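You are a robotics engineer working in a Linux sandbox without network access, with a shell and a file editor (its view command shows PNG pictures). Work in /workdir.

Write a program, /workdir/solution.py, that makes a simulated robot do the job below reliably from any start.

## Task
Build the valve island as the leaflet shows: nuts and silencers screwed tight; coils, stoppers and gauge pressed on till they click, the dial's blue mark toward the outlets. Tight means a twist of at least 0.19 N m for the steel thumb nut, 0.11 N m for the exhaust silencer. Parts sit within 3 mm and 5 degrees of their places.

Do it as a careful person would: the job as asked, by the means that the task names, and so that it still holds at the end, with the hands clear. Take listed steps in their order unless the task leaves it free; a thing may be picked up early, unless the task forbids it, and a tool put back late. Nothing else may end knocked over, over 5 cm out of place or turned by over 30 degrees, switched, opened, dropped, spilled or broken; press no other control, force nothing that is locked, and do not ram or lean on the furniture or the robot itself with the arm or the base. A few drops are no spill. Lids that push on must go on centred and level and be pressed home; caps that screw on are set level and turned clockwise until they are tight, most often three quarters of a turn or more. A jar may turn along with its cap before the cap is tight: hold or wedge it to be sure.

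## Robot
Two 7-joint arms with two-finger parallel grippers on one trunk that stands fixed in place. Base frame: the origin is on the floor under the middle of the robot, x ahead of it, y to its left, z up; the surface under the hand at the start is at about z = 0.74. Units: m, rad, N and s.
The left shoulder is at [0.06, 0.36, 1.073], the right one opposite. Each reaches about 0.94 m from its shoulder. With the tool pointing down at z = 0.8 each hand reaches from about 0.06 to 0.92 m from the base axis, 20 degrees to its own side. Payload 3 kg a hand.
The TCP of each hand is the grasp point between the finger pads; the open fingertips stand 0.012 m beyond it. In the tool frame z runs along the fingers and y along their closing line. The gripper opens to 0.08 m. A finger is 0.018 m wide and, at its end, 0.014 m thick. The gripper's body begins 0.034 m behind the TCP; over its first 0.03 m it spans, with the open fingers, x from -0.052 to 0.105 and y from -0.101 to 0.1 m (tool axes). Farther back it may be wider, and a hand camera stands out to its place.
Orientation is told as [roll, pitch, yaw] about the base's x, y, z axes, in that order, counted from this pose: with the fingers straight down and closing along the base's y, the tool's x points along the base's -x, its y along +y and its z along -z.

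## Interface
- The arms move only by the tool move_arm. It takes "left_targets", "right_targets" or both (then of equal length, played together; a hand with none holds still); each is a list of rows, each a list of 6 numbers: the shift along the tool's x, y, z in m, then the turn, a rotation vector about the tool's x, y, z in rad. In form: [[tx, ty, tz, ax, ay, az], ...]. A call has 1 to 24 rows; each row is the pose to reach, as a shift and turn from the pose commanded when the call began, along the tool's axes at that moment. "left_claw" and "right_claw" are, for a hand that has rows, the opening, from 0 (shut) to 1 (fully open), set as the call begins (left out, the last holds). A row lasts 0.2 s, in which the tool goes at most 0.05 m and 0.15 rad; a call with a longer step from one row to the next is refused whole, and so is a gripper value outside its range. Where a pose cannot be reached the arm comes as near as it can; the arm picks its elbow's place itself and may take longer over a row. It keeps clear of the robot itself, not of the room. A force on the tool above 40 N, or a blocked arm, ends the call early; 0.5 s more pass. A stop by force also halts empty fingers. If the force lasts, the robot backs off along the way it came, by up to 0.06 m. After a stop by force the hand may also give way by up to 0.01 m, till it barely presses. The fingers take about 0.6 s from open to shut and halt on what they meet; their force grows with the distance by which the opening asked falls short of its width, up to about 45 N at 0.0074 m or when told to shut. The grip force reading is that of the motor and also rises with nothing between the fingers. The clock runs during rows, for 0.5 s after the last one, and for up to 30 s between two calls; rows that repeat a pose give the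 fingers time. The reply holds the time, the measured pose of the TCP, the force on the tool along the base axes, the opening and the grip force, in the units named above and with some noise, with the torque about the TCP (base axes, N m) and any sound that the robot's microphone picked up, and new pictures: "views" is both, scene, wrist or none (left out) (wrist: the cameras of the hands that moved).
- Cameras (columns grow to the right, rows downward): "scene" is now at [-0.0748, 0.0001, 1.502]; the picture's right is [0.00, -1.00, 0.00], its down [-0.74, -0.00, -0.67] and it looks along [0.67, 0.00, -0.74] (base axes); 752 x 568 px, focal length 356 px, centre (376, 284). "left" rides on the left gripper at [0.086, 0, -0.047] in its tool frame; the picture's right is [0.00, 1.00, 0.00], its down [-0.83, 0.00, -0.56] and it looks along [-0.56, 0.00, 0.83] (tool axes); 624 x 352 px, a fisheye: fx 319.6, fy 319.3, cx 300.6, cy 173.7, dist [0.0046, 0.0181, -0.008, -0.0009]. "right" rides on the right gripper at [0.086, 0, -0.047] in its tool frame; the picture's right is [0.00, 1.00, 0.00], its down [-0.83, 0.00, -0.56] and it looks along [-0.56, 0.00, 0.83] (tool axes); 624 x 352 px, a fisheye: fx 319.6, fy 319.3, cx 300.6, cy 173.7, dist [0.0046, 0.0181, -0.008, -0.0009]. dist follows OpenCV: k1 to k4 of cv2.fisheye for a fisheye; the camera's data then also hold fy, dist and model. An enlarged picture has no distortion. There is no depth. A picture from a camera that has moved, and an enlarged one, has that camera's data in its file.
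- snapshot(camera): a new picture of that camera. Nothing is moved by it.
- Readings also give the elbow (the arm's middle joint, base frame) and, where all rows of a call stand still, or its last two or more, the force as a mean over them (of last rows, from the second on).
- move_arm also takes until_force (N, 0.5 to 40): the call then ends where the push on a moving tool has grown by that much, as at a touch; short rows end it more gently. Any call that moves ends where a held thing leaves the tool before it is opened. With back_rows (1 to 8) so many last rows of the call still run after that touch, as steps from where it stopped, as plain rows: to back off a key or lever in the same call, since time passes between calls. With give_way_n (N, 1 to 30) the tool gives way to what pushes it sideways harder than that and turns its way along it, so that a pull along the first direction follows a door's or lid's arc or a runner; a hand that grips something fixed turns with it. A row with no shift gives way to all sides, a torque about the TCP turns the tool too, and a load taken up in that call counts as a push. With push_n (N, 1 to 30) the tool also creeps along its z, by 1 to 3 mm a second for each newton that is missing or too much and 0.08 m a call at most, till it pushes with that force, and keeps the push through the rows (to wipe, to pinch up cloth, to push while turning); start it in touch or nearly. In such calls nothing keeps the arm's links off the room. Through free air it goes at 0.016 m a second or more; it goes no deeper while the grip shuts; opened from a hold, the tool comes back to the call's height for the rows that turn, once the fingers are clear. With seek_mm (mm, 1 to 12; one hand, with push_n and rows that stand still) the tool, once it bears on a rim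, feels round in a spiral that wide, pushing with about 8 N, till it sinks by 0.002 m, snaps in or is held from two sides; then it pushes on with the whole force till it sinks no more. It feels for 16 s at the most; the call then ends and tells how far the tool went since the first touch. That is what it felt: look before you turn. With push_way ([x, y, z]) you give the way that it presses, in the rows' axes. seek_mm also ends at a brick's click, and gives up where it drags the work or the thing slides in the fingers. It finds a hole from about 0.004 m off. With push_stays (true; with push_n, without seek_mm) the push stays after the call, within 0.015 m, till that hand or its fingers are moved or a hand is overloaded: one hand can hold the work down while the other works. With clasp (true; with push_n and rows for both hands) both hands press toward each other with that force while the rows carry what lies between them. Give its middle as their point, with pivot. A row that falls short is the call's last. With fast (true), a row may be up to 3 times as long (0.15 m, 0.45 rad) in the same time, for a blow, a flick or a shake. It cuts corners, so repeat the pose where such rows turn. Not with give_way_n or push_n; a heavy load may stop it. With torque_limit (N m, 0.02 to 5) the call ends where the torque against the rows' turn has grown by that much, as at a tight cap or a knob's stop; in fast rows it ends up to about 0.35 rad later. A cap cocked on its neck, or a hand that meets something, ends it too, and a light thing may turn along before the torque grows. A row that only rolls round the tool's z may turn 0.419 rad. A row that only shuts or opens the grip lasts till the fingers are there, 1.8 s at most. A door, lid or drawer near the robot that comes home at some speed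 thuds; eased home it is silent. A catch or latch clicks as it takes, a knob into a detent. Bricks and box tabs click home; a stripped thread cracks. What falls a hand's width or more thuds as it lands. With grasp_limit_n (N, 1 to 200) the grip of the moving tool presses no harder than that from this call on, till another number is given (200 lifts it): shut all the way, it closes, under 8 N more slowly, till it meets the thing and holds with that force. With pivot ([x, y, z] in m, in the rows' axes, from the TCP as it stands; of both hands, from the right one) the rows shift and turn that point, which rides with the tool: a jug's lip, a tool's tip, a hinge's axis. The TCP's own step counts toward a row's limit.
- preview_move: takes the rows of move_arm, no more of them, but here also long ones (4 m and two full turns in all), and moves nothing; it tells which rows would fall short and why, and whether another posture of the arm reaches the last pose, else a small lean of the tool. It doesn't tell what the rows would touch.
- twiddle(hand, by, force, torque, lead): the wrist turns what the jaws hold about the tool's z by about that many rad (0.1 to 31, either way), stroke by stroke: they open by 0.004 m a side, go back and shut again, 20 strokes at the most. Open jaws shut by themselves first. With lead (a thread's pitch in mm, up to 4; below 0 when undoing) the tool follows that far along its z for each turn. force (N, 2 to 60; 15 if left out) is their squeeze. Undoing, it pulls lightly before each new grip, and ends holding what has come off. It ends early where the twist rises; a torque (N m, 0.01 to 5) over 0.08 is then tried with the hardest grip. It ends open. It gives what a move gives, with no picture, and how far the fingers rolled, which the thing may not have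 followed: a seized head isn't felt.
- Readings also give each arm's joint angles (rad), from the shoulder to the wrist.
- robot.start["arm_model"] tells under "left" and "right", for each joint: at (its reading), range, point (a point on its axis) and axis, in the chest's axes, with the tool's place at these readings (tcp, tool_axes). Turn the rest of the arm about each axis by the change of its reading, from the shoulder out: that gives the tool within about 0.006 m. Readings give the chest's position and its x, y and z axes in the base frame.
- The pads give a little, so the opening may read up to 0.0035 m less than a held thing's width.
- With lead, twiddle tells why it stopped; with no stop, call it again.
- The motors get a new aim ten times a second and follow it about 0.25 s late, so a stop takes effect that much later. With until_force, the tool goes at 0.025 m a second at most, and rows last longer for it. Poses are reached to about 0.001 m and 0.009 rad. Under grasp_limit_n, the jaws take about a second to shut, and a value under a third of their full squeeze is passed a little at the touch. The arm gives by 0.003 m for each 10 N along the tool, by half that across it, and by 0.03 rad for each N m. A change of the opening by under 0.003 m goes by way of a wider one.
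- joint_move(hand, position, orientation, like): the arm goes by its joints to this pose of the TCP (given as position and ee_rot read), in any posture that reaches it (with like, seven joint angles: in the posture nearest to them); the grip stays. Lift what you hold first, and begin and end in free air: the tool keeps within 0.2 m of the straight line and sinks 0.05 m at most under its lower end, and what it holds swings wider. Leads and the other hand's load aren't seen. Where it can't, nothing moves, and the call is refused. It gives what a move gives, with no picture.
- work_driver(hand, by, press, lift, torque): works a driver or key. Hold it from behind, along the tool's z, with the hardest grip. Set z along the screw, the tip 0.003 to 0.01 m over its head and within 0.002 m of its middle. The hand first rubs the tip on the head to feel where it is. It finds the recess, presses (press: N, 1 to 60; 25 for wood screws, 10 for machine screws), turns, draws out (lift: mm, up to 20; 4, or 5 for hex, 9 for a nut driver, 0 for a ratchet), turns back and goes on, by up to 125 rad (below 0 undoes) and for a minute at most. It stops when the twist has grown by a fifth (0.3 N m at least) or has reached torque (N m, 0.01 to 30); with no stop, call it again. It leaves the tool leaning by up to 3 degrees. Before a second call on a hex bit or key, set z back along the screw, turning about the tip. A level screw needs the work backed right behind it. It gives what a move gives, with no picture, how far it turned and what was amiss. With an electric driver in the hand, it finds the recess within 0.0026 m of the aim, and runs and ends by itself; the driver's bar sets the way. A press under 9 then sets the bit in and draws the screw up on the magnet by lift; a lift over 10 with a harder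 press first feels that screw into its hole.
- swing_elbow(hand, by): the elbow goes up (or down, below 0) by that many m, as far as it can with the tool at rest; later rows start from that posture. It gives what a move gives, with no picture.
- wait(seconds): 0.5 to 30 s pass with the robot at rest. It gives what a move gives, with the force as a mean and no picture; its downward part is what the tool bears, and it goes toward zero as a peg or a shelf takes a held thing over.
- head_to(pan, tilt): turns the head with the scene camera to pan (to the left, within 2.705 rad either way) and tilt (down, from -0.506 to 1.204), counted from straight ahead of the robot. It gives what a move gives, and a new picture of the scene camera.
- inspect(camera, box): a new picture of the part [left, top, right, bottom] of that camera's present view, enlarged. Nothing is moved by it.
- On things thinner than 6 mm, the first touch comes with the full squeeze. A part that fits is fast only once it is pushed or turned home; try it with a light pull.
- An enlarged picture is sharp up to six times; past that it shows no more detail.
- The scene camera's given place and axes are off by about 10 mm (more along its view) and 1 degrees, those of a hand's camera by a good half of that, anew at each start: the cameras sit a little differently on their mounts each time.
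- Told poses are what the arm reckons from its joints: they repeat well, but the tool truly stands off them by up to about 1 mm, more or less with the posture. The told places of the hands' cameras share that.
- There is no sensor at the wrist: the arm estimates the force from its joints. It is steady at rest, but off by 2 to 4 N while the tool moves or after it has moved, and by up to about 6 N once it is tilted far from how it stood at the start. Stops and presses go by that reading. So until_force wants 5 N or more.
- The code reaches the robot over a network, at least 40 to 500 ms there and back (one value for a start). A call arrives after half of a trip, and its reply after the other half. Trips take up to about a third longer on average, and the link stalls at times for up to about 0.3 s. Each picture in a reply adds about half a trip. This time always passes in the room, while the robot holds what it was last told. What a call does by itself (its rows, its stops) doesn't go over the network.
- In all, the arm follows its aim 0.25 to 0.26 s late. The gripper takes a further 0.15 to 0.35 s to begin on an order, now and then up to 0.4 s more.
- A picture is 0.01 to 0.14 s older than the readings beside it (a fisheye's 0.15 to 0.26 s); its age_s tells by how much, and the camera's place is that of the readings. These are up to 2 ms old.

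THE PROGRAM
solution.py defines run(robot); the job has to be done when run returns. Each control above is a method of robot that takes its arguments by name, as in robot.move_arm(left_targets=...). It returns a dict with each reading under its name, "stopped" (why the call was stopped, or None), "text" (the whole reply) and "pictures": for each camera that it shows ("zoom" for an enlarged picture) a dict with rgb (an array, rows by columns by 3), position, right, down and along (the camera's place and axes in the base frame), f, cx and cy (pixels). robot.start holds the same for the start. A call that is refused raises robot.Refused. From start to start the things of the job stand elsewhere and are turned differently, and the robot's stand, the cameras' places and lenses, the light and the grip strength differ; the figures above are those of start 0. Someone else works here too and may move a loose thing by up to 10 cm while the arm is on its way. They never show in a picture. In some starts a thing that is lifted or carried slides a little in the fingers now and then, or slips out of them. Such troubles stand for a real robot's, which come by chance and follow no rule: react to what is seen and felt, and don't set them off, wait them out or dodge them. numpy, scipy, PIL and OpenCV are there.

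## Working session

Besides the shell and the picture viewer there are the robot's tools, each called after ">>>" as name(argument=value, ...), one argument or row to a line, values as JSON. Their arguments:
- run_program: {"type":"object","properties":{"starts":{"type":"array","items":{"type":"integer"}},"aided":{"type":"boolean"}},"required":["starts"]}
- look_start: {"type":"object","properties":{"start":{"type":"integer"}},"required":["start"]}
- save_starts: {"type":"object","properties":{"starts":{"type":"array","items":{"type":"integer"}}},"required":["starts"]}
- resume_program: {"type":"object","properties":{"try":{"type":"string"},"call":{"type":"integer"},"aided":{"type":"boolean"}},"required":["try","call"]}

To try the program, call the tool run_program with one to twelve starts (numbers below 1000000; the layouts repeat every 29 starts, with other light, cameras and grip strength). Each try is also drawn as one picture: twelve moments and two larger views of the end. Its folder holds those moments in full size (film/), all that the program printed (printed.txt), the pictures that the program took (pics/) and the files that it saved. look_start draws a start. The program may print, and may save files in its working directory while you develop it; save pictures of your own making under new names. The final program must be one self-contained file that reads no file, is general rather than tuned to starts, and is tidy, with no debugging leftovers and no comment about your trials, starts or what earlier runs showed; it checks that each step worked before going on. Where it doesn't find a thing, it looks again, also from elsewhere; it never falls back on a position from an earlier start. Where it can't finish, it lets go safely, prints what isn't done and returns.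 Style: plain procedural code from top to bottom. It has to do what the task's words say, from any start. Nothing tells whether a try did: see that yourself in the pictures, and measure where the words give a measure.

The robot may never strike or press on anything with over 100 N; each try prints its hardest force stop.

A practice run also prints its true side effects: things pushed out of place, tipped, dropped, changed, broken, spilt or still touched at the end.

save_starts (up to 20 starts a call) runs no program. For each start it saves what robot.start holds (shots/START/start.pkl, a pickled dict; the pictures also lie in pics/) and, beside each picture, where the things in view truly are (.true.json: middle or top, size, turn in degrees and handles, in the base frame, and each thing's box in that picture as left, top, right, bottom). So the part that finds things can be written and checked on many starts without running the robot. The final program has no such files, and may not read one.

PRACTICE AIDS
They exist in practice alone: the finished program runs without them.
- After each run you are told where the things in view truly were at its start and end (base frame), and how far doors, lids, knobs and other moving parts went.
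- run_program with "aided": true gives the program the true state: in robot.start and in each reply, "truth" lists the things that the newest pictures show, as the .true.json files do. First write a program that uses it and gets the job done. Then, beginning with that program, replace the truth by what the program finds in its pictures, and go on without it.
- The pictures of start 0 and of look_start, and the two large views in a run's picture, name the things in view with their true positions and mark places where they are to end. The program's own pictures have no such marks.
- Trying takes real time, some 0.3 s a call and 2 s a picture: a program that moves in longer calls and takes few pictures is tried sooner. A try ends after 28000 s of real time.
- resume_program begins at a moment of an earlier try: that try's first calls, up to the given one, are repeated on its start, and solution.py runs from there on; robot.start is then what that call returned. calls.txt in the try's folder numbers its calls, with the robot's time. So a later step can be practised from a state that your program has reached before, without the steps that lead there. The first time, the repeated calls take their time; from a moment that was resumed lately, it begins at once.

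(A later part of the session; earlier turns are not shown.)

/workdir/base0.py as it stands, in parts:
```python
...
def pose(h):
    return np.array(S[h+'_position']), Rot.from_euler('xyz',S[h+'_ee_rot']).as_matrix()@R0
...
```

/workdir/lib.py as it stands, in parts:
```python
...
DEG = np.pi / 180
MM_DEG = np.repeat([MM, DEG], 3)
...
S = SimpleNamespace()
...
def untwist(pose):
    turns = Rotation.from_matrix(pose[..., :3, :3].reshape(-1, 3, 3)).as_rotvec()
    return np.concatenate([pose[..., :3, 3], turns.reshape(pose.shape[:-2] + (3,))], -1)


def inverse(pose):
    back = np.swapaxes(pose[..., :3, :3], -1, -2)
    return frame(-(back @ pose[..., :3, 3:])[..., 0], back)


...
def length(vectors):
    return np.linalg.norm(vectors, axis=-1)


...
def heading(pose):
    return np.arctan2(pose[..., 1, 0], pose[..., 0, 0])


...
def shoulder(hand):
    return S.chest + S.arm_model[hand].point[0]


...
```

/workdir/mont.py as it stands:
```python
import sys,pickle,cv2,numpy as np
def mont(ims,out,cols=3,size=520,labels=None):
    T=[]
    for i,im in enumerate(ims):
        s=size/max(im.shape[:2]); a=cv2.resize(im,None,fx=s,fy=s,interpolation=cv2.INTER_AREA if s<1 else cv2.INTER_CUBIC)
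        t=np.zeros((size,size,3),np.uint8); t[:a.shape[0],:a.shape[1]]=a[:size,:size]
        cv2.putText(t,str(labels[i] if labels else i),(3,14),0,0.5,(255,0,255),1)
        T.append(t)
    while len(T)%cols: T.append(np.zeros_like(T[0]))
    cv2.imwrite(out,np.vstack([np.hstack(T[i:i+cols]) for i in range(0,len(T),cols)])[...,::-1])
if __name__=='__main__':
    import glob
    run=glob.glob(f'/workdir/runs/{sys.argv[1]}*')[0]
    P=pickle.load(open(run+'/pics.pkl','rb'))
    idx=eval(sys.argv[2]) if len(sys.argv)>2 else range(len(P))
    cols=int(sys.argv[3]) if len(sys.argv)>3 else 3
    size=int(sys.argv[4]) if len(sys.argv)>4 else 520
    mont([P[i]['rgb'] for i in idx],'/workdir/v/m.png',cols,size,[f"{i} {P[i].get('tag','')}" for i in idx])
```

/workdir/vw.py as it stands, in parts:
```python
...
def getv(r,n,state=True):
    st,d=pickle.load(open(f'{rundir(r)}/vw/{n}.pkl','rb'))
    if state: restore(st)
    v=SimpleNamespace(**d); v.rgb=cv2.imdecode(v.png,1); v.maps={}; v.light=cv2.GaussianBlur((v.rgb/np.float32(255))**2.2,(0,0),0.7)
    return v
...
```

```bash
cd /workdir; cat src/c_vision.py
```

```text
# ---------------------------------------------------------------- pictures

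def as_view(camera, picture):
    """A picture with its camera's told pose, and the hands as they stood."""
    pose = frame(picture["position"], np.c_[picture["right"], picture["down"], picture["along"]])
    pose[:3, :3] = Rotation.from_matrix(pose[:3, :3]).as_matrix()
    return SimpleNamespace(camera=camera, rgb=picture["rgb"], told=pose, f=picture["f"], maps={},
                           light=cv2.GaussianBlur((picture["rgb"] / np.float32(255)) ** 2.2, (0, 0), 0.7),
                           centre=np.array([picture["cx"], picture["cy"]]) - 0.5,
                           tool=dict(S.tool), width=dict(S.width))


def eye_pose(view):
    """The camera's pose, corrected for how it sits on its mount."""
    return view.told @ twist(S.mount[view.camera])


def project(view, points):
    """Pixels of points given in the camera's own frame."""
    return view.centre + view.f * points[..., :2] / np.maximum(points[..., 2:], 1e-3)


def pixels_of(view, points):
    return project(view, moved(inverse(eye_pose(view)), points))


def rays_through(view, pixels):
    local = np.c_[(pixels - view.centre) / view.f, np.ones(len(pixels))]
    return unit(local) @ eye_pose(view)[:3, :3].T


def photograph(camera, target, radius):
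    """An enlarged picture of the ball of this radius round the target."""
    lens = S.lens[camera]
    pose = (S.tool[camera] @ lens.pose if camera in HANDS else lens.pose) @ twist(S.mount[camera])
    local = moved(inverse(pose), np.array([target]))[0]
    angle = np.arctan2(length(local[:2]), local[2])
    spread = np.arcsin(min(radius / length(local), 0.6))
    if camera in HANDS:
        middle, half = lens.centre + lens.f * angle * unit(local[:2]), lens.f * spread * np.ones(2)
    else:
        middle, half = project(lens, local), lens.f * radius / local[2] * lens.size / lens.size[0]
    half = np.minimum(half * max(1, lens.size[0] / 12 / half[0]), lens.size / 2)
    middle = np.clip(middle, half, lens.size - half)
    box = np.r_[middle - half, middle + half].round().astype(int).tolist()
    return as_view(camera, S.robot.inspect(camera=camera, box=box)["pictures"]["zoom"])


def sample(image, pixels):
    """Image values at pixels (a, b, 2), interpolated; zero outside the image."""
    return cv2.remap(image, pixels.astype(np.float32), None, cv2.INTER_LINEAR)


def in_view(view, pixels, border=3):
    return ((pixels > border) & (pixels < np.array(view.rgb.shape[1::-1]) - border - 1)).all(-1)


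def hand_solids(width):
    """Blocks that cover the hand as cameras see it."""
    half = width / 2 / MM
    solids = [block(x, y, z, "hand") for x, y, z, _ in HAND_BODY if x[0] < 0] + [drum(-300, -100, 75, 75, "hand")]
    for side in (-1, 1):
        for x, y, z in ((10, (0, 16.5), (-10, 13)), (12, (1, 23), (-20, -10)), (13, (8, 30), (-40, -20))):
            solids.append(block((-x, x), sorted(side * (half + np.array(y))), z, "hand"))
    return solids


def bodies_in(view, without=()):
    """The hands and the known things, as the ray caster wants them."""
    hands = [(hand_solids(view.width[hand]), view.tool[hand]) for hand in HANDS]
    return hands + [(SOLIDS[t.kind], t.pose) for t in S.things if t.pose is not None and t not in without]


# ---------------------------------------------------------------- searching by colour

def ramp(values, none, full):
    return np.clip((values - none) / (full - none), 0, 1)


def half_size_rays(view):
    """Rays through the pixels of the view at half its size, and that size."""
    rows, columns = np.array(view.rgb.shape[:2]) // 2
    v, u = grid(np.arange(rows), np.arange(columns))
    return rays_through(view, 2.0 * np.c_[u, v] + 0.5), (rows, columns)


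def tones(view):
    """Logarithmic colours of the view at half its size."""
    return np.log(cv2.resize(view.light, None, fx=0.5, fy=0.5, interpolation=cv2.INTER_AREA) + 0.004) / 2.2


def balance(views):
    """Take the bare table as the measure of a camera's brightness and colour cast."""
    samples = []
    for view in views:
        eye, rays = eye_pose(view)[:3, 3], half_size_rays(view)[0][::7]
        spots = eye + rays * (TABLE - eye[2]) / np.minimum(rays[:, 2:], -1e-6)
        bare = (abs(spots[:, :2] - [0.58, 0.05]) < [0.25, 0.5]).all(1) & (cast(bodies_in(view), eye, rays)[1] < 0)
        samples.append(tones(view).reshape(-1, 3)[::7][bare])
        view.maps.clear()
    S.white[views[0].camera] = np.median(np.vstack(samples), 0)


def likeness(tone):
    """For each paint, how much colours (as tones less the table's) look like it, from 0 to 1."""
    level = tone.mean(-1)
    red, blue = tone[..., 0] - tone[..., 1] - 0.08, tone[..., 2] - tone[..., 1] - 0.1
    strength, hue = np.hypot(red, blue), np.arctan2(blue, red) / DEG

    def hues(low, high, least):
        return ramp(hue, low - 3, low + 3) * ramp(hue, high + 3, high - 3) * ramp(strength, 0.8 * least, 1.2 * least)

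    grey = ramp(red + blue, -0.13, -0.09) * ramp(strength, 0.2, 0.13)
    pale = grey * ramp(level, -1.2, -0.8)
    black = ramp(level, -0.65, -0.95) * ramp(strength, 0.3, 0.2)
    return {"blue": hues(90, 170, 0.22), "red": hues(-24, 20, 0.3), "green": hues(-170, -100, 0.2),
            "orange": hues(-66, -26, 0.35) * ramp(red, 0.32, 0.42),
            "brown": hues(-74, -50, 0.33) * ramp(red, 0.5, 0.4), "brass": hues(-100, -68, 0.3),
            "beige": hues(-105, -30, 0.11) * ramp(strength, 0.36, 0.28),
            "black": black, "gloss": np.maximum(black, grey * ramp(level, -0.15, -0.35)),
            "white": pale, "steel": pale, "tinted": 1 - grey,
            "band": ramp(level, -1.1, -0.8) * ramp(strength, 0.4, 0.3),
            "table": (1 - grey) * ramp(strength, 0.24, 0.18) * ramp(level, -1.2, -0.8)}


def pixel_size(view):
    """Metres of the table that a pixel spans in the middle of a view."""
    eye = eye_pose(view)
    return (eye[2, 3] - TABLE) / max(-eye[2, 2], 0.3) / view.f


def paint_maps(view):
    """Likeness maps of a view. Steel that mirrors the ground looks dull: a shade darker than its surroundings."""
    if not view.maps:
        tone = tones(view) - S.white[view.camera]
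        level = np.clip(160 + 100 * tone.mean(-1), 0, 255).astype(np.uint8)
        around = cv2.medianBlur(level, 2 * min(int(15 * MM / pixel_size(view)) + 1, 100) + 1)
        view.maps = likeness(tone)
        view.maps["dull"] = ramp(around - level.astype(float), 3, 14) * ramp(level.astype(float), 30, 60)
    return view.maps


def clues(view, without=()):
    """Per paint, a map from -1 (surely not) to 1 (surely); it is 0 where known things explain the picture."""
    maps = paint_maps(view)
    rays, size = half_size_rays(view)
    paints = cast(bodies_in(view, without), eye_pose(view)[:3, 3], rays)[2].reshape(size)
    explained = np.zeros(size, np.float32)
    for paint in set(np.unique(paints)) - {"", "beige", "green"}:
        near = cv2.dilate((paints == paint).astype(np.uint8), np.ones((5, 5), np.uint8))
        explained = np.maximum(explained, near * (np.minimum(2 * maps[paint], 1) if paint in maps else 1))
    return {paint: np.pad((2 * alike - 1) * (1 - explained), 1).astype(np.float32) for paint, alike in maps.items()}


def evidence(kind, poses, views, maps):
    """For each pose, the area (mm2) that looks as the model says less that which does not; and the whole area."""
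    model = shape(kind)
    total, whole = np.zeros(len(poses)), np.zeros(len(poses))
    for view, clue in zip(views, maps):
        local = (inverse(eye_pose(view)) @ poses).astype(np.float32)
        sight = unit((moved(local, model.middle[None]) @ local[:, :3, :3])[:, 0])
        facing = sight @ model.normals.T
        areas = model.shown[np.argmax(sight @ SIGHTLINES.T, 1)] * np.maximum(-facing, 0) / MM ** 2
        for paint in set(model.paints) & set(clue):
            mine = model.paints == paint
            pixels = project(view, moved(local, model.points[mine].astype(np.float32))) / 2 + 0.75
            area, signs = areas[:, mine], sample(clue[paint], pixels)
            if paint == "steel":
                rising = poses[:, 2, :3] @ model.normals[mine].T
                mirrors_ceiling = (poses[:, 2, :3] * sight).sum(1)[:, None] - 2 * facing[:, mine] * rising > 0.1
                area = area * np.where(mirrors_ceiling, 1, 0.4)
                signs = np.where(mirrors_ceiling, signs, sample(clue["dull"], pixels))
            total += (area * signs).sum(1)
            whole += (area * in_view(view, 2 * pixels + 0.5, -1)).sum(1)
    return total, whole


def ground():
    """Height map of what loose things can rest on."""
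    return height_map([S.manifold] + S.mats + fitted()).reshape(-1)


def rested(kind, poses, heights):
    """The poses, raised or lowered till the thing touches the ground."""
    points = moved(poses.astype(np.float32), shape(kind).hull)
    return shift(z=(heights[map_cell(points)] - points[..., 2]).max(1)) @ poses


def climb(kind, poses, spread, views, maps, heights=None, rounds=12):
    """From a crowd of poses, climb in random steps (mm, degrees) to the pose with the best evidence."""
    middle = shift(*shape(kind).middle)
    for _ in range(rounds):
        poses = poses if heights is None else rested(kind, poses, heights)
        total, whole = evidence(kind, poses, views, maps)
        order = np.argsort(-total)
        best = SimpleNamespace(pose=poses[order[0]], total=total[order[0]],
                               share=total[order[0]] / max(whole[order[0]], 50))
        parents = poses[np.repeat(order[:15], 10)] @ middle
        steps = S.random.normal(size=(150, 6)) * (S.random.random((150, 6)) < 0.6) * 0.08 ** S.random.random((150, 1))
        steps[:50:10] = 0
        places = shift(*parents[:, :3, 3].T)
        poses = places @ twist(steps * spread * MM_DEG) @ inverse(places) @ parents @ inverse(middle)
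    return best


# ---------------------------------------------------------------- fitting edges

def model_edges(kind, eye):
    """Sharp edges of a model, and the outlines of its round bodies for an eye in its frame."""
    points, tangents = [shape(kind).edges], [shape(kind).tangents]
    for solid in SOLIDS[kind]:
        if solid.radii and solid.exact and solid.high[2] - solid.low[2] > 2 * MM:
            middle = (solid.low + solid.high) * [0.5, 0.5, 0]
            off = (eye - middle)[:2]
            half = np.arccos(min(1, solid.radii[0] / length(off)))
            z = cells(solid.low[2], solid.high[2], shape(kind).spacing / 2.5)
            for angle in np.arctan2(off[1], off[0]) + np.array([-half, half]):
                out = np.array([np.cos(angle), np.sin(angle), 0])
                radius = np.interp(z, [solid.low[2], solid.high[2]], solid.radii)
                points.append(middle + np.outer(radius, out) + np.outer(z, UP))
                way = (solid.high[2] - solid.low[2]) * UP + np.diff(solid.radii) * out
                tangents.append(np.tile(unit(way), (len(z), 1)))
    return np.vstack(points), np.vstack(tangents)


def visible_edges(view, thing, pose, without=()):
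    """Edge points of a thing that a view should show, their pixels, normals and the paints on both sides."""
    eye = eye_pose(view)[:3, 3]
    points, tangents = model_edges(thing.kind, moved(inverse(pose), eye[None])[0])
    world = moved(pose, points)
    pixels = pixels_of(view, world)
    along = pixels_of(view, moved(pose, points + 0.1 * MM * tangents)) - pixels
    distance = length(world - eye)
    keep = np.flatnonzero(in_view(view, pixels, 6) & (length(along) > 0.025 * MM * view.f / distance))
    points, pixels, distance = points[keep], pixels[keep], distance[keep]
    normals = unit(along[keep])[:, ::-1] * [1, -1]
    bodies = [(SOLIDS[thing.kind], pose)] + bodies_in(view, [thing, *without])
    rays = [rays_through(view, pixels + step * normals) for step in (-1.5, 0, 1.5)]
    depth, body, paint, facing = (a.reshape((3, len(keep)) + a.shape[1:]) for a in cast(bodies, eye, np.vstack(rays)))
    depth = np.minimum(depth, (TABLE - eye[2]) / np.minimum(rays[1][:, 2], -1e-6) + MM * (body == 0))
    own = body[::2] == 0
    in_front = (depth[1] > distance - 1.2 * MM) & (own | (depth[::2] > distance + 2 * MM)).all(0)
    crease = (paint[0] != paint[2]) | ((facing[0] * facing[2]).sum(1) < 0.6) | (own[0] != own[1])
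    keep = in_front & crease & own.any(0)
    return SimpleNamespace(points=points[keep], pixels=pixels[keep], normals=normals[keep],
                           paints=np.where(body < 0, "table", paint)[::2, keep].T)


def measure_edges(view, edges, reach):
    """Shift of each edge point, along its normal, to the best step in colour, and how clear that step is."""
    steps = np.arange(-2 * reach - 6, 2 * reach + 7) / 2
    across = edges.pixels[:, None] + steps[:, None] * edges.normals[:, None]
    along = (edges.normals[:, ::-1] * [1, -1])[:, None]
    colours = sum(sample(view.light, across + k * along) for k in (-1, 0, 1)) / 3
    level = (colours[:, 2:-8] + colours[:, 8:-2]).mean(2) / 2 + 0.03
    change = colours[:, 6:-4] - colours[:, 4:-6]
    usual = unit(colours.mean(1, keepdims=True) + 0.01)
    shading = (change * usual).sum(2)
    slope = np.hypot(shading, 3 * length(change - shading[..., None] * usual))
    fitting = np.zeros_like(slope)
    for paint, alike in likeness(np.log(colours + 0.004) / 2.2 - S.white[view.camera]).items():
        expected = (edges.paints[:, 1] == paint) * 1.0 - (edges.paints[:, 0] == paint)
        fitting += expected[:, None] * (alike[:, 10:] - alike[:, :-10]) / 2
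    peaks = np.pad((slope[:, 1:-1] >= slope[:, :-2]) & (slope[:, 1:-1] > slope[:, 2:]), ((0, 0), (1, 1)))
    worth = peaks * np.sqrt(slope / level) * np.exp(2 * fitting - 0.7 * (steps[5:-5] / reach) ** 2)
    rows, best = np.arange(len(slope)), np.argmax(worth[:, 1:-1], 1) + 1
    before, top, after = (slope[rows, best + k] for k in (-1, 0, 1))
    offset = steps[5 + best] + peaks[rows, best] * (before - after) / np.minimum(before - 2 * top + after, -1e-9) / 4
    return offset, (peaks * ramp(slope / level, 0.04, 0.2) * ramp(fitting, -0.6, 0.25))[rows, best]


def fit_edges(thing, views, placing, sigmas, reaches, x, without=()):
    """Least-squares fit of a thing's edges to views.

    placing(x) gives the thing's pose in each view's camera frame; x has the prior spreads sigmas.
    The search for edges narrows through the reaches (metres). Returns x and the share of edges found.
    """
    for reach in reaches:
        found = []
        for view, local in zip(views, placing(x)):
            edges = visible_edges(view, thing, eye_pose(view) @ local, without)
            for valve in fitted("valve") if thing is S.manifold else ():
                more = visible_edges(view, valve, eye_pose(view) @ local @ valve.seat)
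                more.points = moved(valve.seat, more.points)
                edges = SimpleNamespace(**{key: np.concatenate([vars(edges)[key], vars(more)[key]])
                                           for key in vars(edges)})
            scale = view.f / length(local[:3, 3])
            edges.reach = int(np.clip(reach * scale, 2, 40))
            edges.offset, edges.clear = measure_edges(view, edges, edges.reach) if len(edges.points) else ([], [])
            edges.sigma = np.hypot(0.35, 0.1 * MM * scale)
            found.append(edges)

        def misses(x):
            return np.concatenate([(((project(view, moved(local, e.points)) - e.pixels) * e.normals).sum(1) - e.offset)
                                   / e.sigma for view, local, e in zip(views, placing(x), found)])

        clear = np.concatenate([e.clear for e in found])
        widest = np.concatenate([np.full(len(e.points), e.reach / e.sigma) for e in found])
        now = misses(x)
        jacobian = np.stack([(misses(x + 1e-6 * d) - now) / 1e-6 for d in np.eye(len(x))], 1)
        step = np.zeros_like(x)
        for narrowing in (0.6, 0.4, 0.3, 0.2, 0.15, 0.1, 0.1):
            left = now + jacobian @ step
            weight = 0.1 * clear / (1 + (left / np.maximum(narrowing * widest, 1.5)) ** 2) ** 2
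            normal = jacobian.T @ (jacobian * weight[:, None]) + np.diag(sigmas ** -2.0)
            step = -np.linalg.solve(normal, jacobian.T @ (weight * now) + x / sigmas ** 2)
        x = x + step
    S.last = found, now + jacobian @ step  # DEV
    return x, (clear * (abs(now + jacobian @ step) < 2.5)).sum() / max(len(clear), 20)


def refine(thing, views, sigmas, reaches, axes=np.eye(4), without=()):
    """Fit a thing's pose to its edges. The spreads (mm, degrees) count about its middle, along the given axes."""
    pivot = frame(middle_of(thing), axes[:3, :3])
    eyes, rest = [inverse(eye_pose(view)) @ pivot for view in views], inverse(pivot) @ thing.pose
    sigmas = np.maximum(sigmas, 1e-3) * MM_DEG
    x, found = fit_edges(thing, views, lambda x: eyes @ twist(x) @ rest, sigmas, np.array(reaches) * MM,
                         np.zeros(6), without)
    thing.pose = pivot @ twist(x) @ rest
    return found


def calibrate(views):
    """Find how a camera sits on its mount from its views of the manifold; a hand's camera also places that."""
    camera, model = views[0].camera, shape("manifold")
    told = np.array([view.told for view in views])
    spread = np.array([6, 6, 6, 0.8, 0.8, 0.8] + ([20, 20, 0.4, 0.05, 0.05, 3] if camera in HANDS else [1e-3] * 6))
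    start = S.manifold.pose
    balance(views)
    seen = []
    for view in views:
        crowd = start @ twist(S.random.normal(size=(300, 6)) * [12, 12, 6, 0, 0, 1] * MM_DEG)
        S.manifold.pose = climb("manifold", crowd, (8, 8, 6, 0, 0, 2), [view], [clues(view, [S.manifold])]).pose
        refine(S.manifold, [view], (8, 8, 8, 1, 1, 2), (4, 2, 1))
        seen.append(pixels_of(view, moved(S.manifold.pose, model.edges[::20])))

    def placing(x):
        play_of_arm = twist(x[12:].reshape(-1, 6)) if len(x) > 12 else np.eye(4)
        return inverse(told @ twist(x[:6]) @ play_of_arm) @ start @ twist(x[6:12])

    def misses(x):
        return np.concatenate([(project(view, moved(local, model.edges[::20])) - pixels).ravel() / 3
                               for view, local, pixels in zip(views, placing(x), seen)])

    sigmas = spread * np.tile(MM_DEG, 2)
    first = least_squares(lambda y: np.r_[misses(y * sigmas), y], np.zeros(12), loss="soft_l1").x * sigmas
    sigmas = np.r_[sigmas, np.tile(np.repeat([0.3, 0.06], 3) * MM_DEG, len(views) * (camera in HANDS))]
    x, found = fit_edges(S.manifold, views, placing, sigmas, np.array([3, 2, 1, 1]) * MM,
                         np.r_[first, np.zeros(len(sigmas) - 12)])
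    S.mount[camera], S.manifold.pose = x[:6], start @ twist(x[6:12])
    balance(views)
    return found


# ---------------------------------------------------------------- finding things

MAIN_PAINT = {"bar": "orange", "valve": "blue", "gauge": "black", "coil": "gloss", "stopper": "red",
              "silencer": "brown", "nut": "steel"}
LEVEL = np.array([1, 1, 0, 0, 0, 1])


def strewn(count, xs, ys, z, yaw):
    """Level poses at random within these bounds."""
    places = shift(S.random.uniform(*xs, count), S.random.uniform(*ys, count), z)
    return places @ turn(z=S.random.uniform(-yaw, yaw, count))


def find_manifold(views):
    """Search the whole bench for the manifold. Tells whether it was found."""
    maps = [clues(view, [S.manifold] + fitted()) for view in views]
    best = None
    for attempt in range(8):
        crowd = strewn(5000, (0.3, 0.9), (-0.3, 0.35), TABLE + PLATE, np.pi)
        find = climb("manifold", crowd, 20 * LEVEL, views, maps, rounds=20)
        about_turn = find.pose @ shift(y=-28 * MM) @ turn(z=np.pi) @ shift(y=28 * MM)
        rivals = np.array([find.pose, about_turn])[:, None] @ shift(x=0.04 * np.arange(-2, 3))
        find = climb("manifold", np.repeat(rivals.reshape(-1, 4, 4), 2, 0), 8 * LEVEL, views, maps)
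        best = find if best is None or find.total > best.total else best
        if attempt and best.share > 0.78:
            break
    S.manifold.pose = best.pose
    return best.share > 0.5


def find_bench(wide):
    """Place the mats and the leaflet from one wide view. Tells whether all were found."""
    maps = [clues(wide)]
    finds = [climb("left mat", strewn(600, (0.5, 0.9), (0, 0.6), TABLE, 0.1), 12 * LEVEL, [wide], maps),
             climb("right mat", strewn(600, (0.5, 0.9), (-0.6, 0), TABLE, 0.1), 12 * LEVEL, [wide], maps),
             climb("leaflet foot", strewn(1500, (0.7, 1), (-0.3, 0.3), TABLE, 0) @ turn(y=LEAFLET_LEAN), 8 * LEVEL,
                   [wide], maps)]
    for thing, find in zip(S.mats + [S.leaflet], finds):
        thing.pose = find.pose
    return min(find.share for find in finds) > 0.3


def seeds(kind, views, maps, count):
    """Places on the bench where the views show unexplained patches of a part's main paint."""
    found = []
    for view, clue in zip(views, maps):
        eye = eye_pose(view)[:3, 3]
        size = 2.5 * MM / pixel_size(view)
        patches = cv2.GaussianBlur(np.maximum(clue[MAIN_PAINT[kind]], 0), (0, 0), max(size, 1))
        rows, columns = np.nonzero((patches == cv2.dilate(patches, np.ones((7, 7)))) & (patches > 0.15))
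        rays = rays_through(view, 2.0 * np.c_[columns, rows] - 1.5)
        steep = np.maximum(-rays[:, 2], 1e-6)
        depth = np.minimum(cast(bodies_in(view)[2:], eye, rays)[0], (eye[2] - TABLE) / steep)
        spots = eye + rays * (depth - 0.015 / steep)[:, None]
        found += [(-strength, *spot) for strength, spot in zip(patches[rows, columns], spots)]
    spots = []
    for _, *spot in sorted(found):
        on_table = (abs(spot[:2] - bench_middle()) < abs(WALLS) - [0.04, 0.07]).all() and spot[2] < TABLE + 0.1
        if on_table and all(length(spot - other) > shape(kind).radius for other in spots):
            spots.append(np.array(spot))
    return spots[:count]


def share_of(thing, views, maps):
    """How much of a thing's visible surface has the right colour, less the part that has not."""
    total, whole = evidence(thing.kind, thing.pose[None], views, maps)
    return total[0] / max(whole[0], 50)


def guesses(kind, spot, views, maps, heights):
    """For each way that a part may rest near a spot, its best pose there and how well that fits; the best first."""
    model, count = shape(kind), 500
    ways = [(0, 0, 0.12), (0, 4 if kind == "bar" else 14, 0)]
    if kind != "bar":
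        ways += [(90, 6, 0), (180, 12 * (kind == "valve"), -0.04)]
    starts = []
    for angle, play, favour in ways:
        scatter_mm = S.random.normal(size=(count, 6)) * ([model.radius / 2.5 / MM] * 2 + [0, play, play, 0])
        crowd = shift(*spot) @ twist(scatter_mm * MM_DEG) @ turn(z=S.random.uniform(0, 2 * np.pi, count))
        crowd = crowd @ turn(y=angle * DEG) @ turn(z=S.random.integers(0, 4, count) * np.pi / 2) @ shift(*-model.middle)
        steps = (model.radius / 4 / MM,) * 2 + (0, play / 2, play / 2, 20 if kind in ("valve", "bar") else 40)
        best = climb(kind, crowd, steps, views, maps, heights)
        if best.share > 0.1:
            starts.append((best.pose, play, favour))
            if kind == "valve":
                starts.append((best.pose @ turn(z=np.pi), play, favour))
            elif angle == 90:
                starts.append((best.pose @ shift(z=model.height) @ turn(x=np.pi), play, favour))
    for name, seat in SEATS:
        pose = S.manifold.pose @ seat
        if name == kind and not occupant(seat) and length((pose[:3, 3] - spot)[:2]) < model.radius:
            crowd = shift(z=np.linspace(0, 12, 25) * MM) @ pose
            starts.append((crowd[np.argmax(evidence(kind, crowd, views, maps)[0])], 0, 0.15))
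    results = []
    for pose, play, favour in starts:
        trial = Thing(kind, pose)
        edges = refine(trial, views, (3, 3, 1, play / 3, play / 3, 5), (2.5, 1.5, 1))
        total, whole = evidence(kind, trial.pose[None], views, maps)
        results.append(SimpleNamespace(pose=trial.pose, edges=edges, total=total[0], play=play,
                                       share=total[0] / max(whole[0], 50), worth=edges + favour))
    for result in results:
        result.worth += result.total / max(max(r.total for r in results), 1)
    return sorted(results, key=lambda result: -result.worth)


def convincing(share, edges):
    return share > 0.25 and edges > 0.35 and share + edges > 0.9


def sees(view, point, border=10):
    return in_view(view, pixels_of(view, np.array([point])), border)[0]


def survey(views):
    """Look in the views for the parts whose place is not known."""
    heights = ground()
    for kind in MAIN_PAINT:
        while lost := [part for part in loose(kind) if part.pose is None]:
            maps = [clues(view) for view in views]
            finds = []
            for spot in seeds(kind, views, maps, 2 * len(lost) + (8 if kind in ("gauge", "nut") else 2)):
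                showing = [k for k, view in enumerate(views) if sees(view, spot, 0)]
                if showing:
                    finds += guesses(kind, spot, [views[k] for k in showing], [maps[k] for k in showing], heights)[:1]
            S.finds = getattr(S, "finds", []) + [(kind, f) for f in finds]  # DEV
            taken = [place for place, other in S.mirages if other == kind and views[0].camera == "scene"]
            missing = len(lost)
            for find in sorted(finds, key=lambda find: -find.share - find.edges):
                middle = middle_of(Thing(kind, find.pose))
                apart = all(length(middle - place) > min(1.5 * shape(kind).radius, 0.05) for place in taken)
                if lost and apart and convincing(find.share, find.edges):
                    lost.pop().pose = find.pose
                    taken.append(middle)
            if len(lost) == missing:
                break


def mark_angle(gauge, views):
    """Turn about the gauge's axis from where its model has the blue mark to where the views show it, or None."""
    radius, angle = np.meshgrid(np.linspace(4, 17, 27) * MM, circle(180))
    dial = np.stack([radius * np.sin(angle), -radius * np.cos(angle), 0 * radius + shape("gauge").height], -1)
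    points = moved(gauge.pose, dial.reshape(-1, 3))
    pull = 0
    for view in views:
        to_eye = eye_pose(view)[:3, 3] - points
        open_air = cast(bodies_in(view, [gauge]), points[0] + to_eye[0], -unit(to_eye))[0] > length(to_eye)
        tone = np.log(sample(view.light, pixels_of(view, points).reshape(180, 27, 2)) + 0.004) / 2.2
        blue = likeness(tone - S.white[view.camera])["blue"] * open_air.reshape(180, 27) * radius
        facing = unit(to_eye[0]) @ gauge.pose[:3, 2]
        direction = (blue * radius * np.exp(1j * angle)).sum() / (radius ** 2).sum()
        if facing > 0.2 and abs(direction) > 0.005:
            pull += direction * (facing * view.f / length(to_eye[0])) ** 2
    return np.angle(pull) if pull else None
```

```bash
cd /workdir; cat lg.py build.py vw.py; cat dev/hooks.py; ls dev; cat dev/exp1.py | head -60
```

```text
import sys,re,glob
# python3 lg.py RUN from_step to_step [regex to keep] [width]
r=sorted(glob.glob('/workdir/runs/'+sys.argv[1]))[0]; a,b=int(sys.argv[2]),int(sys.argv[3]); keep=sys.argv[4] if len(sys.argv)>4 else '.'; W=int(sys.argv[5]) if len(sys.argv)>5 else 140
step=-1
for l in open(r+'/log.txt'):
    m=re.search(r'===== (\d+)',l)
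    if m: step=int(m.group(1))
    l=re.sub(r'"\w+ joints allow[^"]*",? ?','',l); l=re.sub(r' \d+s r\d+ c\d+\]',']',l) if not m else l
    l=re.sub(r'stopped in row \d+ \(\w+ hand\): the |on the tool changed by as much as was asked|grew by the amount asked[^\']*|move_arm','',l); l=re.sub(r' +',' ',l).strip()
    if l.endswith('> []'): continue
    if a<=step<=b and (m or re.search(keep,l)): print(l[:W])
import sys,glob
txt='\n\n'.join(open(f).read().rstrip('\n')+'\n' for f in sorted(glob.glob('/workdir/src/*.py')))
open('/workdir/lib.py','w').write(txt)
if len(sys.argv)==1: txt=''.join(l for l in txt.splitlines(True) if '# DEV' not in l)
for f in sys.argv[1:]: txt+='\n\n'+open('/workdir/dev/'+f+'.py').read()
open('/workdir/solution.py','w').write(txt)
compile(txt,'solution.py','exec')
import sys,glob,pickle
from lib import *
import lib
from mont import mont
np.set_printoptions(precision=2,suppress=True,linewidth=200)
def rundir(r): return sorted(glob.glob(f'/workdir/runs/{r}*'))[0] if not r.startswith('/') else r
def restore(st):
    new={id(t):Thing(**vars(t)) for t in st['things']}
    vars(S).clear(); vars(S).update(st)
    S.things=[new[id(t)] for t in st['things']]; S.manifold,S.leaflet,*rest=S.things; S.mats,S.parts=rest[:2],rest[2:]
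    for h in S.held.values():
        if h: h.part=new[id(h.part)]
    S.random=np.random.default_rng(1)
def getv(r,n,state=True):
    st,d=pickle.load(open(f'{rundir(r)}/vw/{n}.pkl','rb'))
    if state: restore(st)
    v=SimpleNamespace(**d); v.rgb=cv2.imdecode(v.png,1); v.maps={}; v.light=cv2.GaussianBlur((v.rgb/np.float32(255))**2.2,(0,0),0.7)
    return v
def overlay(view,things=None,col=(255,0,255),img=None):
    im=(view.rgb if img is None else img).copy()
    for t in (things if things is not None else [S.manifold]+S.parts):
        if t.pose is None: continue
        for u,v in visible_edges(view,t,t.pose).pixels.round().astype(int): im[v:v+2,u:u+2]=col
    return im
def verbose(): lib.log=lambda *w: print(' '.join(str(x) for x in w).replace('np.float32','').replace('np.float64',''))
if __name__=='__main__':
    r=sys.argv[1]; idx=eval(sys.argv[2]); cols=int(sys.argv[3]) if len(sys.argv)>3 else 3; size=int(sys.argv[4]) if len(sys.argv)>4 else 480
    ims=[]
    for n in idx:
        v=getv(r,n); ims.append(overlay(v) if len(sys.argv)<6 else v.rgb)
    mont(ims,'/workdir/v/m.png',cols,size,list(idx))
# ======== development hooks
import pickle as _pk, time as _time, os as _os, traceback as _tb
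np.set_printoptions(precision=2, suppress=True, linewidth=250)
_D = SimpleNamespace(calls=0, views=0, clock=0, t0=_time.time(), truth=None)
def log(*words):
    words = [np.round(w, 4).tolist() if isinstance(w, np.ndarray) and abs(w).max() < 1.2 and w.size == 3 else w for w in words]
    with open('log.txt', 'a') as f:
        print(f'[{_D.calls} v{_D.views} {_D.clock:.0f}s r{_time.time()-_D.t0:.0f} c{_time.process_time():.0f}]', ' '.join(str(w) for w in words).replace('np.float32', '').replace('np.float64', ''), file=f)
class _Robot:
    def __init__(s, robot): s._r = robot; s.start = robot.start; s.Refused = robot.Refused
    def __getattr__(s, name):
        f = getattr(s._r, name)
        def call(**k):
            _D.calls += 1
            r = f(**k)
            _D.clock = r.get('clock', _D.clock); _D.truth = r.get('truth', _D.truth)
            odd = [l[:230].replace("; the commanded pose now lies on the row's line, as far along as the tool got", '') for l in r['text'].split('\n') if name != 'inspect' and 'joints allow' not in l and not l.startswith(('clock', 'left_', 'right_', 'chest', 'head pan'))]
            if 'torque_limit' in k or 'until_force' in k or 'push_n' in k:
                h = 'left' if 'left_targets' in k else 'right'; odd.append((r[h + '_contact_force'], r[h + '_torque'][2], r[h + '_grasp_force']))
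            if odd or name == 'joint_move': log('   >', name, odd)
            return r
        return call
def _state():
    return {k: v for k, v in vars(S).items() if k not in ('robot', 'heights', 'widened', 'roomy', 'last', 'finds')}
def _save(obj, path):
    import io
    class P(_pk.Pickler):
        def reducer_override(s, o):
            if isinstance(o, Thing): return (SimpleNamespace, (), dict(vars(o)))
            return NotImplemented
    with open(path, 'wb') as f: P(f).dump(obj)
def _restore(st):
    new = {id(t): Thing(**vars(t)) for t in st['things']}
    vars(S).clear(); vars(S).update(st)
    S.things = [new[id(t)] for t in st['things']]; S.manifold, S.leaflet, *rest = S.things; S.mats, S.parts = rest[:2], rest[2:]
    for h in S.held.values():
        if h: h.part = new[id(h.part)]
_photograph = photograph
def photograph(camera, target, radius):
    v = _photograph(camera, target, radius)
    _os.makedirs('vw', exist_ok=True)
    d = {k: x for k, x in vars(v).items() if k not in ('light', 'maps', 'rgb')}
    d.update(png=cv2.imencode('.png', v.rgb)[1], target=np.array(target), truth=_D.truth)
    _save((_state(), d), f'vw/{_D.views}.pkl'); _D.views += 1
    return v
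_persist = persist
def persist(step, *a):
    if step is fit:
        _D.left -= 1; S.step = getattr(S, 'step', -1) + 1
        _save(_state(), f'state_{_D.calls}.pkl'); log('=====', S.step, a[0], a[1][:3, 3] / MM)
        if _D.left < 0: return False
    return _persist(step, *a)
_run = run
def run(robot):
    robot = _Robot(robot); _D.left = globals().get('_LIMIT', 99)
    try:
        if _os.path.exists('/workdir/dev/resume.txt') and robot.start.get('clock', 0) > 1:
            path, count = open('/workdir/dev/resume.txt').read().split(); _D.left = int(count)
            _restore(_pk.load(open(path, 'rb'))); S.robot = robot; chart(); _D.calls = int(path.split('_')[-1][:-4])
            left = steps()[S.step:]; S.step -= 1
            while left and persist(fit, *left[0]): left.pop(0)
            persist(free_hands)
        else:
            _run(robot)
    except Exception:
        log(_tb.format_exc()); print(_tb.format_exc()[-600:])
    import resource; log('END', resource.getrusage(0).ru_maxrss // 1000, 'MB')
exp1.py
gather.py
hooks.py
only0.py
def _angle(kind, part):
    photograph(nearest_hand(middle_of(part)), middle_of(part), 0.05)
    name = {'nut': 'steel thumb nut', 'silencer': 'exhaust silencer'}[kind]
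    T = _D.truth['things'] if isinstance(_D.truth, dict) else _D.truth
    t = min([t for t in T if t['name'] == name], key=lambda t: length(np.array(t['centre']) - middle_of(part)))
    return t['yaw'], t['foot_top_z']
_fit = fit
def fit(kind, seat, gap):
    _fit(kind, seat, gap)
    if S.step == 9 and _os.getcwd().split('start')[-1] in ('8', '0') and _D.left > 0:
        _D.left = 0; _exp()
def _exp():
    robot = S.robot
    for part in (fitted('silencer')[0], min(fitted('nut'), key=lambda p: -p.seat[0, 3])):
        poses, widths, cost = grips(part, (0,)); chart(without=[part])
        room = room_cost(part.pose @ poses, widths, NARROW)
        cost = cost + room + 4 * np.isinf(room).mean(0) + sum(np.isinf(np.roll(room, k, 0)) for k in range(-4, 5)) / 4
        hand = nearest_hand(middle_of(part)); total, joints = reach_cost(hand, part.pose @ poses, cost, backed_off)
        best = np.unravel_index(np.argmin(total), cost.shape)
        travel(hand, backed_off(part.pose @ poses[best]), joints[best], widths[best] + NARROW)
        log("EXP", part.kind, _angle(part.kind, part), poses[best][2, 3])
        close_on(hand, part, poses[best], widths[best]); centre, width = S.aim[hand], S.width[hand]; now = 0
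        for limit in (.1, .15, .2, .25, .3, .35, .4, .5, .3, .25, .2):
            out = []
            for rep in range(2):
                now, _ = roll(hand, centre, now, -0.5 + 0.13 * rep, 0.41, opening=width + 7 * MM)
                now = roll(hand, centre, now, now + .1, .41)[0]
                set_fingers(hand, 0, force=200); w = S.width[hand]; start = now
                now, stop = roll(hand, centre, now, now + .7, .04, torque_limit=limit)
                out.append((round(now - start, 2), stop, round(w / MM, 1)))
            log("EXP", limit, out, _angle(part.kind, part))
        now, _ = roll(hand, centre, now, 0, 0.41, opening=width + 7 * MM)
        for tq in (.2, .3):
            r = note(robot.twiddle(hand=hand, by=1.0, torque=tq, lead=1.25)); S.aim[hand] = S.tool[hand]
            log("EXP", [l for l in r['text'].split('\n') if not l.startswith(('clock', 'left_', 'right_', 'chest', 'head'))], _angle(part.kind, part))
        let_go(hand, NARROW)
```

```bash
cd /workdir; python3 lg.py 014_start0 4 6 "TROUBLE|plan|seated|hold |at \[|off goal|locate|change|joint_move" 150 | head -90
```

```text
[98 v31 243s r444 c89] ===== 4 bar [ 0. -14. 30.]
[100 v32] locate bar [0.476, 0.0421, 0.7439] 0:0.91/0.88/2.00 4:0.90/0.88/1.87
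[100 v32] change [-2.46 0.11 4.29 -0. 0. 0.01]
[100 v32] TROUBLE no hand finds room to take the bar
[102 v32] > joint_move []
[107 v36] locate bar [0.4761, 0.0421, 0.7438] 0:0.91/0.99/2.11 4:0.82/0.54/1.45
[107 v36] change [ 1.49 0.07 3.9 -0. 0. -0.03]
[107 v36] TROUBLE no hand finds room to take the bar
[113 v40] locate bar [0.4755, 0.042, 0.7446] 0:0.91/0.98/2.10 2:0.90/0.98/1.97
[113 v40] change [-0.24 0.75 1.33 -0.61 -0.14 0.11]
[115 v41] locate bar [0.4764, 0.0422, 0.7432] 0:0.93/0.95/2.07 7:0.90/0.96/1.95
[115 v41] change [-0.65 0.06 0.68 0. -0. 0.05]
[115 v41] plan bar left fit 2.11 [0.4768, 0.0416, 0.7425] [ 0. 0. -16.2 -0. -0. -180. ]
[121 v42] hold 1.0 0.84 [ 0.03 -0.98 -0.99 -0. -0.08 0.01]
[123 v42] at [ 0.48 0.22 24.28 0.5 -0.18 179.95] []
[124 v42] at [ 0.07 0.41 -0.62 -0.04 -0.18 179.95] []
[124 v42] at [ 0.07 0.41 -0.62 -0.04 -0.18 179.95] []
[124 v42] at [ 0.07 0.41 -0.62 -0.04 -0.18 179.95] []
[124 v42] at [ 0.07 0.41 -0.62 -0.04 -0.18 179.95] []
[127 v43] seated bar 0.79 0.99 [-0.01 0.33 -1.28 -0.02 -0.24 -0.13]
[127 v43 337s r569 c135] ===== 5 nut [-102. -14. 38.]
[129 v44] locate nut [0.6747, -0.1335, 0.7606] 0:0.97/0.60/1.72 15:0.92/0.48/1.46 180:1.00/0.31/1.17 79:0.71/0.18/0.83
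[129 v44] change [-0.33 0.7 4.31 0. 0. -0. ]
[131 v45] locate nut [0.6754, -0.1338, 0.7563] 0:0.77/0.53/1.63 1:0.79/0.52/1.52 87:0.57/0.12/0.74 180:0.51/0.15/0.68
[131 v45] change [ 0.16 0.39 -3.6 -0. -0. 0. ]
[133 v46] locate nut [0.6757, -0.1335, 0.7599] 0:0.79/0.53/1.65 1:0.78/0.52/1.50 93:0.56/0.17/0.76 180:0.52/0.15/0.68
[133 v46] change [ 0.08 -0.19 0.12 0. -0. -0. ]
[133 v46] plan nut left fit 1.11 [0.6755, -0.1335, 0.7598] [ 0. 0. -20.4 0. -0. 79.61]
[139 v47] hold 0.63 0.16 [-0.33 -0.18 -0.23 0.01 0.08 0. ]
[141 v47] at [ 0.39 0.2 16.15 -0.03 -0.02 74.82] []
[142 v47] at [ 0.49 0. 7.35 -0.03 -0.02 74.82] []
[142 v47] at [ 0.49 0. 7.35 -0.03 -0.02 74.82] []
[142 v47] at [ 0.49 0. 7.35 -0.03 -0.02 74.82] []
[142 v47] at [ 0.49 0. 7.35 -0.03 -0.02 74.82] []
[153 v48] seated nut 0.53 0.61 [-0.02 0.08 5.11 0.26 0.05 0. ]
[155 v49] seated nut 0.46 0.55 [0.15 0.24 4.82 0.15 0.17 0. ]
[163 v50] seated nut 0.01 0.28 [ 0.33 0.22 3.26 0.04 0.14 -0. ]
[163 v50] TROUBLE the picture does not show the nut in its seat
[169 v54] locate nut [0.7891, 0.1422, 0.7528] 42:0.29/0.08/1.08 73:0.20/0.07/1.04 108:0.07/0.09/0.46
[169 v54] TROUBLE the nut is not where it was seen before
[175 v58] locate nut [0.6778, -0.3104, 0.7607] 0:0.99/1.00/2.12 5:0.96/1.00/1.98 180:1.00/0.28/1.11 77:0.68/0.20/0.82
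[175 v58] change [ 0.36 -3. 3.8 -0. -0. 0. ]
[175 v58] locate silencer [0.7044, -0.4164, 0.76] 0:0.87/0.69/1.81 1:0.88/0.76/1.76 86:0.50/0.33/1.06 180:0.21/0.32/0.53
[177 v59] locate nut [0.6791, -0.3131, 0.7568] 0:0.88/0.49/1.59 1:0.89/0.52/1.52 180:0.63/0.16/0.72 84:0.64/0.11/0.70
[177 v59] change [-0.03 0.58 -3.95 -0. -0. 0. ]
[179 v60] locate nut [0.6789, -0.3125, 0.7608] 0:0.87/0.54/1.66 1:0.86/0.52/1.50 85:0.65/0.11/0.75 180:0.60/0.12/0.68
[179 v60] change [-0.17 0.04 0.48 0. -0. -0. ]
[179 v60] plan nut right stage 10.38 [0.6791, -0.3125, 0.7603] [ 0. 0. -18.2 0. -0. -6.97]
[185 v60] > joint_move []
[186 v61] hold 0.6 0.36 [ 0.33 -0.05 -0. -0.01 -0.03 0. ]
[193 v62] locate nut [0.4148, -0.0354, 0.7524] 0:1.00/0.68/1.80 15:0.96/0.50/1.50 180:1.00/0.30/1.12 83:0.73/0.19/0.85
[193 v62] change [ 1.47 0.65 3.81 -0.05 -0.18 -0. ]
[195 v63] locate nut [0.4143, -0.0339, 0.7486] 0:0.96/0.57/1.69 0:0.96/0.60/1.59 92:0.69/0.14/0.76 180:0.62/0.17/0.68
[195 v63] change [-0.04 0.14 -2.43 0. -0. -0. ]
[195 v63] plan nut left fit 0.66 [0.4144, -0.0338, 0.751] [ 0. 0. -20.4 0. -0. 133.11]
[201 v64] hold 0.57 0.05 [-0.38 -0.59 -0.54 0.01 -0.03 0. ]
[202 v64] off goal [-0. 0.86 -3.4 -0.1 0.14 -0.19]
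[203 v64] off goal [-0. 0.86 -3.3 -0.21 -0.03 0.21]
[203 v64] TROUBLE the left hand did not arrive
[204 v64] off goal [-0.49 -1.23 7.1 0.29 0.11 0. ]
[207 v65] hold 0.46 -0.04 [ 0.15 0.75 -0.32 -0.02 -0.04 -0. ]
[217 v69] locate nut [0.4916, 0.0848, 0.7525] 0:0.99/0.63/1.72 14:0.95/0.50/1.50 180:1.00/0.30/1.11 80:0.74/0.19/0.83
[217 v69] change [-0.89 -0.03 4.23 0. 0. 0. ]
[219 v70] locate nut [0.4924, 0.0845, 0.7483] 0:0.96/0.50/1.62 1:0.96/0.53/1.52 95:0.70/0.10/0.71 180:0.62/0.16/0.68
[219 v70] change [ 0.21 0.14 -3.33 -0. -0. 0. ]
[221 v71] locate nut [0.4922, 0.0846, 0.7516] 0:0.96/0.52/1.64 0:0.96/0.53/1.53 80:0.69/0.12/0.72 180:0.58/0.11/0.59
[221 v71] change [-0.54 -0. 0.29 0. -0. 0. ]
[221 v71] plan nut left fit 0.48 [0.4927, 0.0845, 0.7513] [ 0. 0. -22.6 0. -0. 59.18]
[227 v72] hold 0.57 0.24 [-0.07 -0.17 -0.48 -0. -0.08 -0. ]
[228 v72] off goal [-0.44 0.7 -3.45 -0.12 -0.08 0.05]
[229 v72] off goal [-0.47 0.8 -3.45 -0. -0.02 0.05]
[229 v72] TROUBLE the left hand did not arrive
[230 v72] off goal [ 0.25 -1.06 7.4 0.4 0.06 -0. ]
[233 v73] hold 0.56 0.28 [ 0.22 0.36 -0.44 -0.01 -0.28 -0. ]
[243 v77] locate nut [0.5535, 0.4861, 0.7526] 0:0.99/0.66/1.77 16:0.92/0.50/1.50 180:1.00/0.32/1.15 83:0.73/0.19/0.84
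[243 v77] change [-0.47 1.24 4.11 0. 0. 0. ]
[245 v78] locate nut [0.5544, 0.4871, 0.7485] 0:0.95/0.50/1.62 1:0.94/0.51/1.50 78:0.73/0.13/0.77 180:0.59/0.14/0.65
[245 v78] change [-0.31 -0.25 -3.28 -0. -0. -0. ]
[247 v79] locate nut [0.5541, 0.4868, 0.7518] 0:0.97/0.48/1.60 1:0.96/0.50/1.50 84:0.66/0.14/0.73 96:0.63/0.20/0.70
[247 v79] change [-0.04 0.3 0.41 -0. 0. -0. ]
[247 v79] plan nut left fit 0.49 [0.5544, 0.4868, 0.7514] [ 0. 0. -18.2 0. -0. -23.87]
[253 v80] hold 0.56 0.12 [ 0.41 -0.21 -0.37 0. 0.04 -0. ]
[254 v80] off goal [-0.68 -0.17 -3.53 -0.06 -0.13 0.18]
[255 v80] off goal [-0.69 -0.07 -3.53 -0.23 -0.13 0.18]
[255 v80] TROUBLE the left hand did not arrive
[256 v80] off goal [ 1.62 0.18 7.29 0.06 0.46 -0.51]
[259 v81] hold 0.51 -0.02 [ 0.3 0.62 -0.17 -0.01 -0.07 0. ]
[269 v85] locate nut [0.5117, 0.1561, 0.7525] 0:0.99/0.59/1.70 17:0.93/0.48/1.48 180:1.00/0.31/1.13 81:0.72/0.18/0.83
[269 v85] change [-0.86 -0.46 4.28 0. 0. -0. ]
[271 v86] locate nut [0.5123, 0.1553, 0.7483] 0:0.96/0.44/1.55 1:0.96/0.44/1.44 91:0.71/0.12/0.76 180:0.60/0.16/0.66
```

```bash
cd /workdir; grep -n "^\[\(15[3-9]\|16[0-3]\|20[0-4]\) " runs/014_start0/log.txt | cut -c1-260; ls runs/014_start0 | head -30; sed -n 198,206p runs/014_start0/calls.txt | cut -c1-300
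```

```text
142:[153 v48 401s r665 c148] manifold left 0.81 [ 0.3  -0.25  0.4   0.14 -0.11  0.06]
143:[153 v48 401s r665 c149] seated nut 0.53 0.61 [-0.02  0.08  5.11  0.26  0.05  0.  ]
144:[155 v49 405s r670 c150] manifold left 0.82 [-0.13  0.   -0.03  0.14 -0.06 -0.03]
145:[155 v49 405s r671 c150] seated nut 0.46 0.55 [0.15 0.24 4.82 0.15 0.17 0.  ]
146:[157 v49 411s r676 c150]    > move_arm [([-1.2, -0.1, -0.6], 0.05, 0.0)]
147:[158 v49 413s r677 c150] shut nut 0.0251
148:[158 v49 413s r678 c151] rolls -1.5 3.5
149:[160 v49 418s r689 c151]    > move_arm ['stopped in row 8 (left hand): the torque grew by the amount asked; the commanded pose is now the measured one', ([-1.3, 0.8, -0.5], 0.2, 15.2)]
150:[160 v49 418s r689 c151] stroke 0.0 2.36 True False 826.7 25.7
151:[163 v50 421s r695 c151] manifold left 0.75 [ 0.18  0.74  0.02 -0.03 -0.03  0.06]
152:[163 v50 421s r695 c152] seated nut 0.01 0.28 [ 0.33  0.22  3.26  0.04  0.14 -0.  ]
153:[163 v50 421s r695 c152] TROUBLE the picture does not show the nut in its seat
180:[201 v64 547s r873 c209] manifold left 0.86 [-0.22  0.13 -0.2   0.07 -0.03  0.06]
181:[201 v64 547s r874 c210]   slid? 0.57 0.59 [-0.28 -0.66 -0.65  0.02  0.32 -0.  ]
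182:[201 v64 547s r874 c210]   slid? 0.57 0.56 [-0.35 -0.59 -0.39  0.   -1.23  0.  ]
183:[201 v64 547s r874 c210] hold 0.57 0.05 [-0.38 -0.59 -0.54  0.01 -0.03  0.  ]
184:[202 v64 550s r879 c210] off goal [-0.    0.86 -3.4  -0.1   0.14 -0.19]
185:[203 v64 552s r881 c210] off goal [-0.    0.86 -3.3  -0.21 -0.03  0.21]
186:[203 v64 552s r881 c210] TROUBLE the left hand did not arrive
187:[204 v64 553s r884 c210] off goal [-0.49 -1.23  7.1   0.29  0.11  0.  ]
calls.txt
film
film.png
log.txt
pics
printed.txt
solution.py
state_127.pkl
state_31.pkl
state_47.pkl
state_64.pkl
state_80.pkl
state_98.pkl
vw
198 542.3 s move_arm
199 544.3 s move_arm
200 547.1 s move_arm
201 547.4 s inspect
202 550.5 s move_arm
203 551.8 s move_arm
204 553.4 s move_arm
205 554.6 s move_arm
206 558.8 s move_arm
```

```bash
cd /workdir; cat > t25.py <<'E'
from vw import *
for n in (47,50,64,72,80):
    v=getv('014_start0',n); print(n,S.joints['left'],S.tool['left'][:3,3],untwist(inverse(S.aim['left'])@S.tool['left'])/MM_DEG, length(S.tool['left'][:3,3]-shoulder('left')))
print(S.arm_model['left'].range.T); print(S.mount)
print(S.manifold.pose[:3,3],heading(S.manifold.pose)/DEG)
E
python3 t25.py; python3 vw.py 014_start0 "[48,49,50,64,44,45]" 3 480; grep -h "joints allow" -r runs/00[5-7]*/printed.txt | head -3 | cut -c1-400
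```

```text
47 [ 0.05  0.7   0.34  1.61 -0.28  0.88  0.07] [0.71 0.13 0.87] [ 0.57  0.24 -0.2   0.    0.    0.  ] 0.7213965968868995
50 [-0.77 -0.68  0.27  2.71  0.19  1.1  -0.65] [0.36 0.52 1.06] [-0.   -0.35 -0.35 -0.08 -0.12 -0.08] 0.33989741099337606
64 [ 0.15  0.39  0.38  2.34 -0.31  0.46  0.74] [0.49 0.09 0.82] [ 0.44  0.19 -0.14  0.07  0.22  0.19] 0.5713542246277697
72 [-0.22  0.35 -0.03  2.36  0.03  0.44 -0.01] [0.55 0.49 0.82] [ 0.49 -0.02 -0.08  0.08 -0.1   0.12] 0.568519674241798
80 [ 0.16  0.34  0.23  2.4  -0.18  0.42  0.1 ] [0.51 0.16 0.82] [ 0.04  0.15 -0.4   0.2   0.19  0.07] 0.558586725585204
[[-2.86 -1.73 -2.86  0.1  -2.86 -0.58 -3.65]
 [ 2.86  1.73  2.86  3.04  2.86  3.12  2.08]]
{'scene': array([-0.  , -0.02, -0.  ,  0.  ,  0.  , -0.01]), 'right': array([-0.01, -0.  ,  0.  , -0.  ,  0.01,  0.01]), 'left': array([-0.  , -0.01,  0.  , -0.  ,  0.  , -0.01])}
[0.73 0.03 0.77] -91.19515603959482
```

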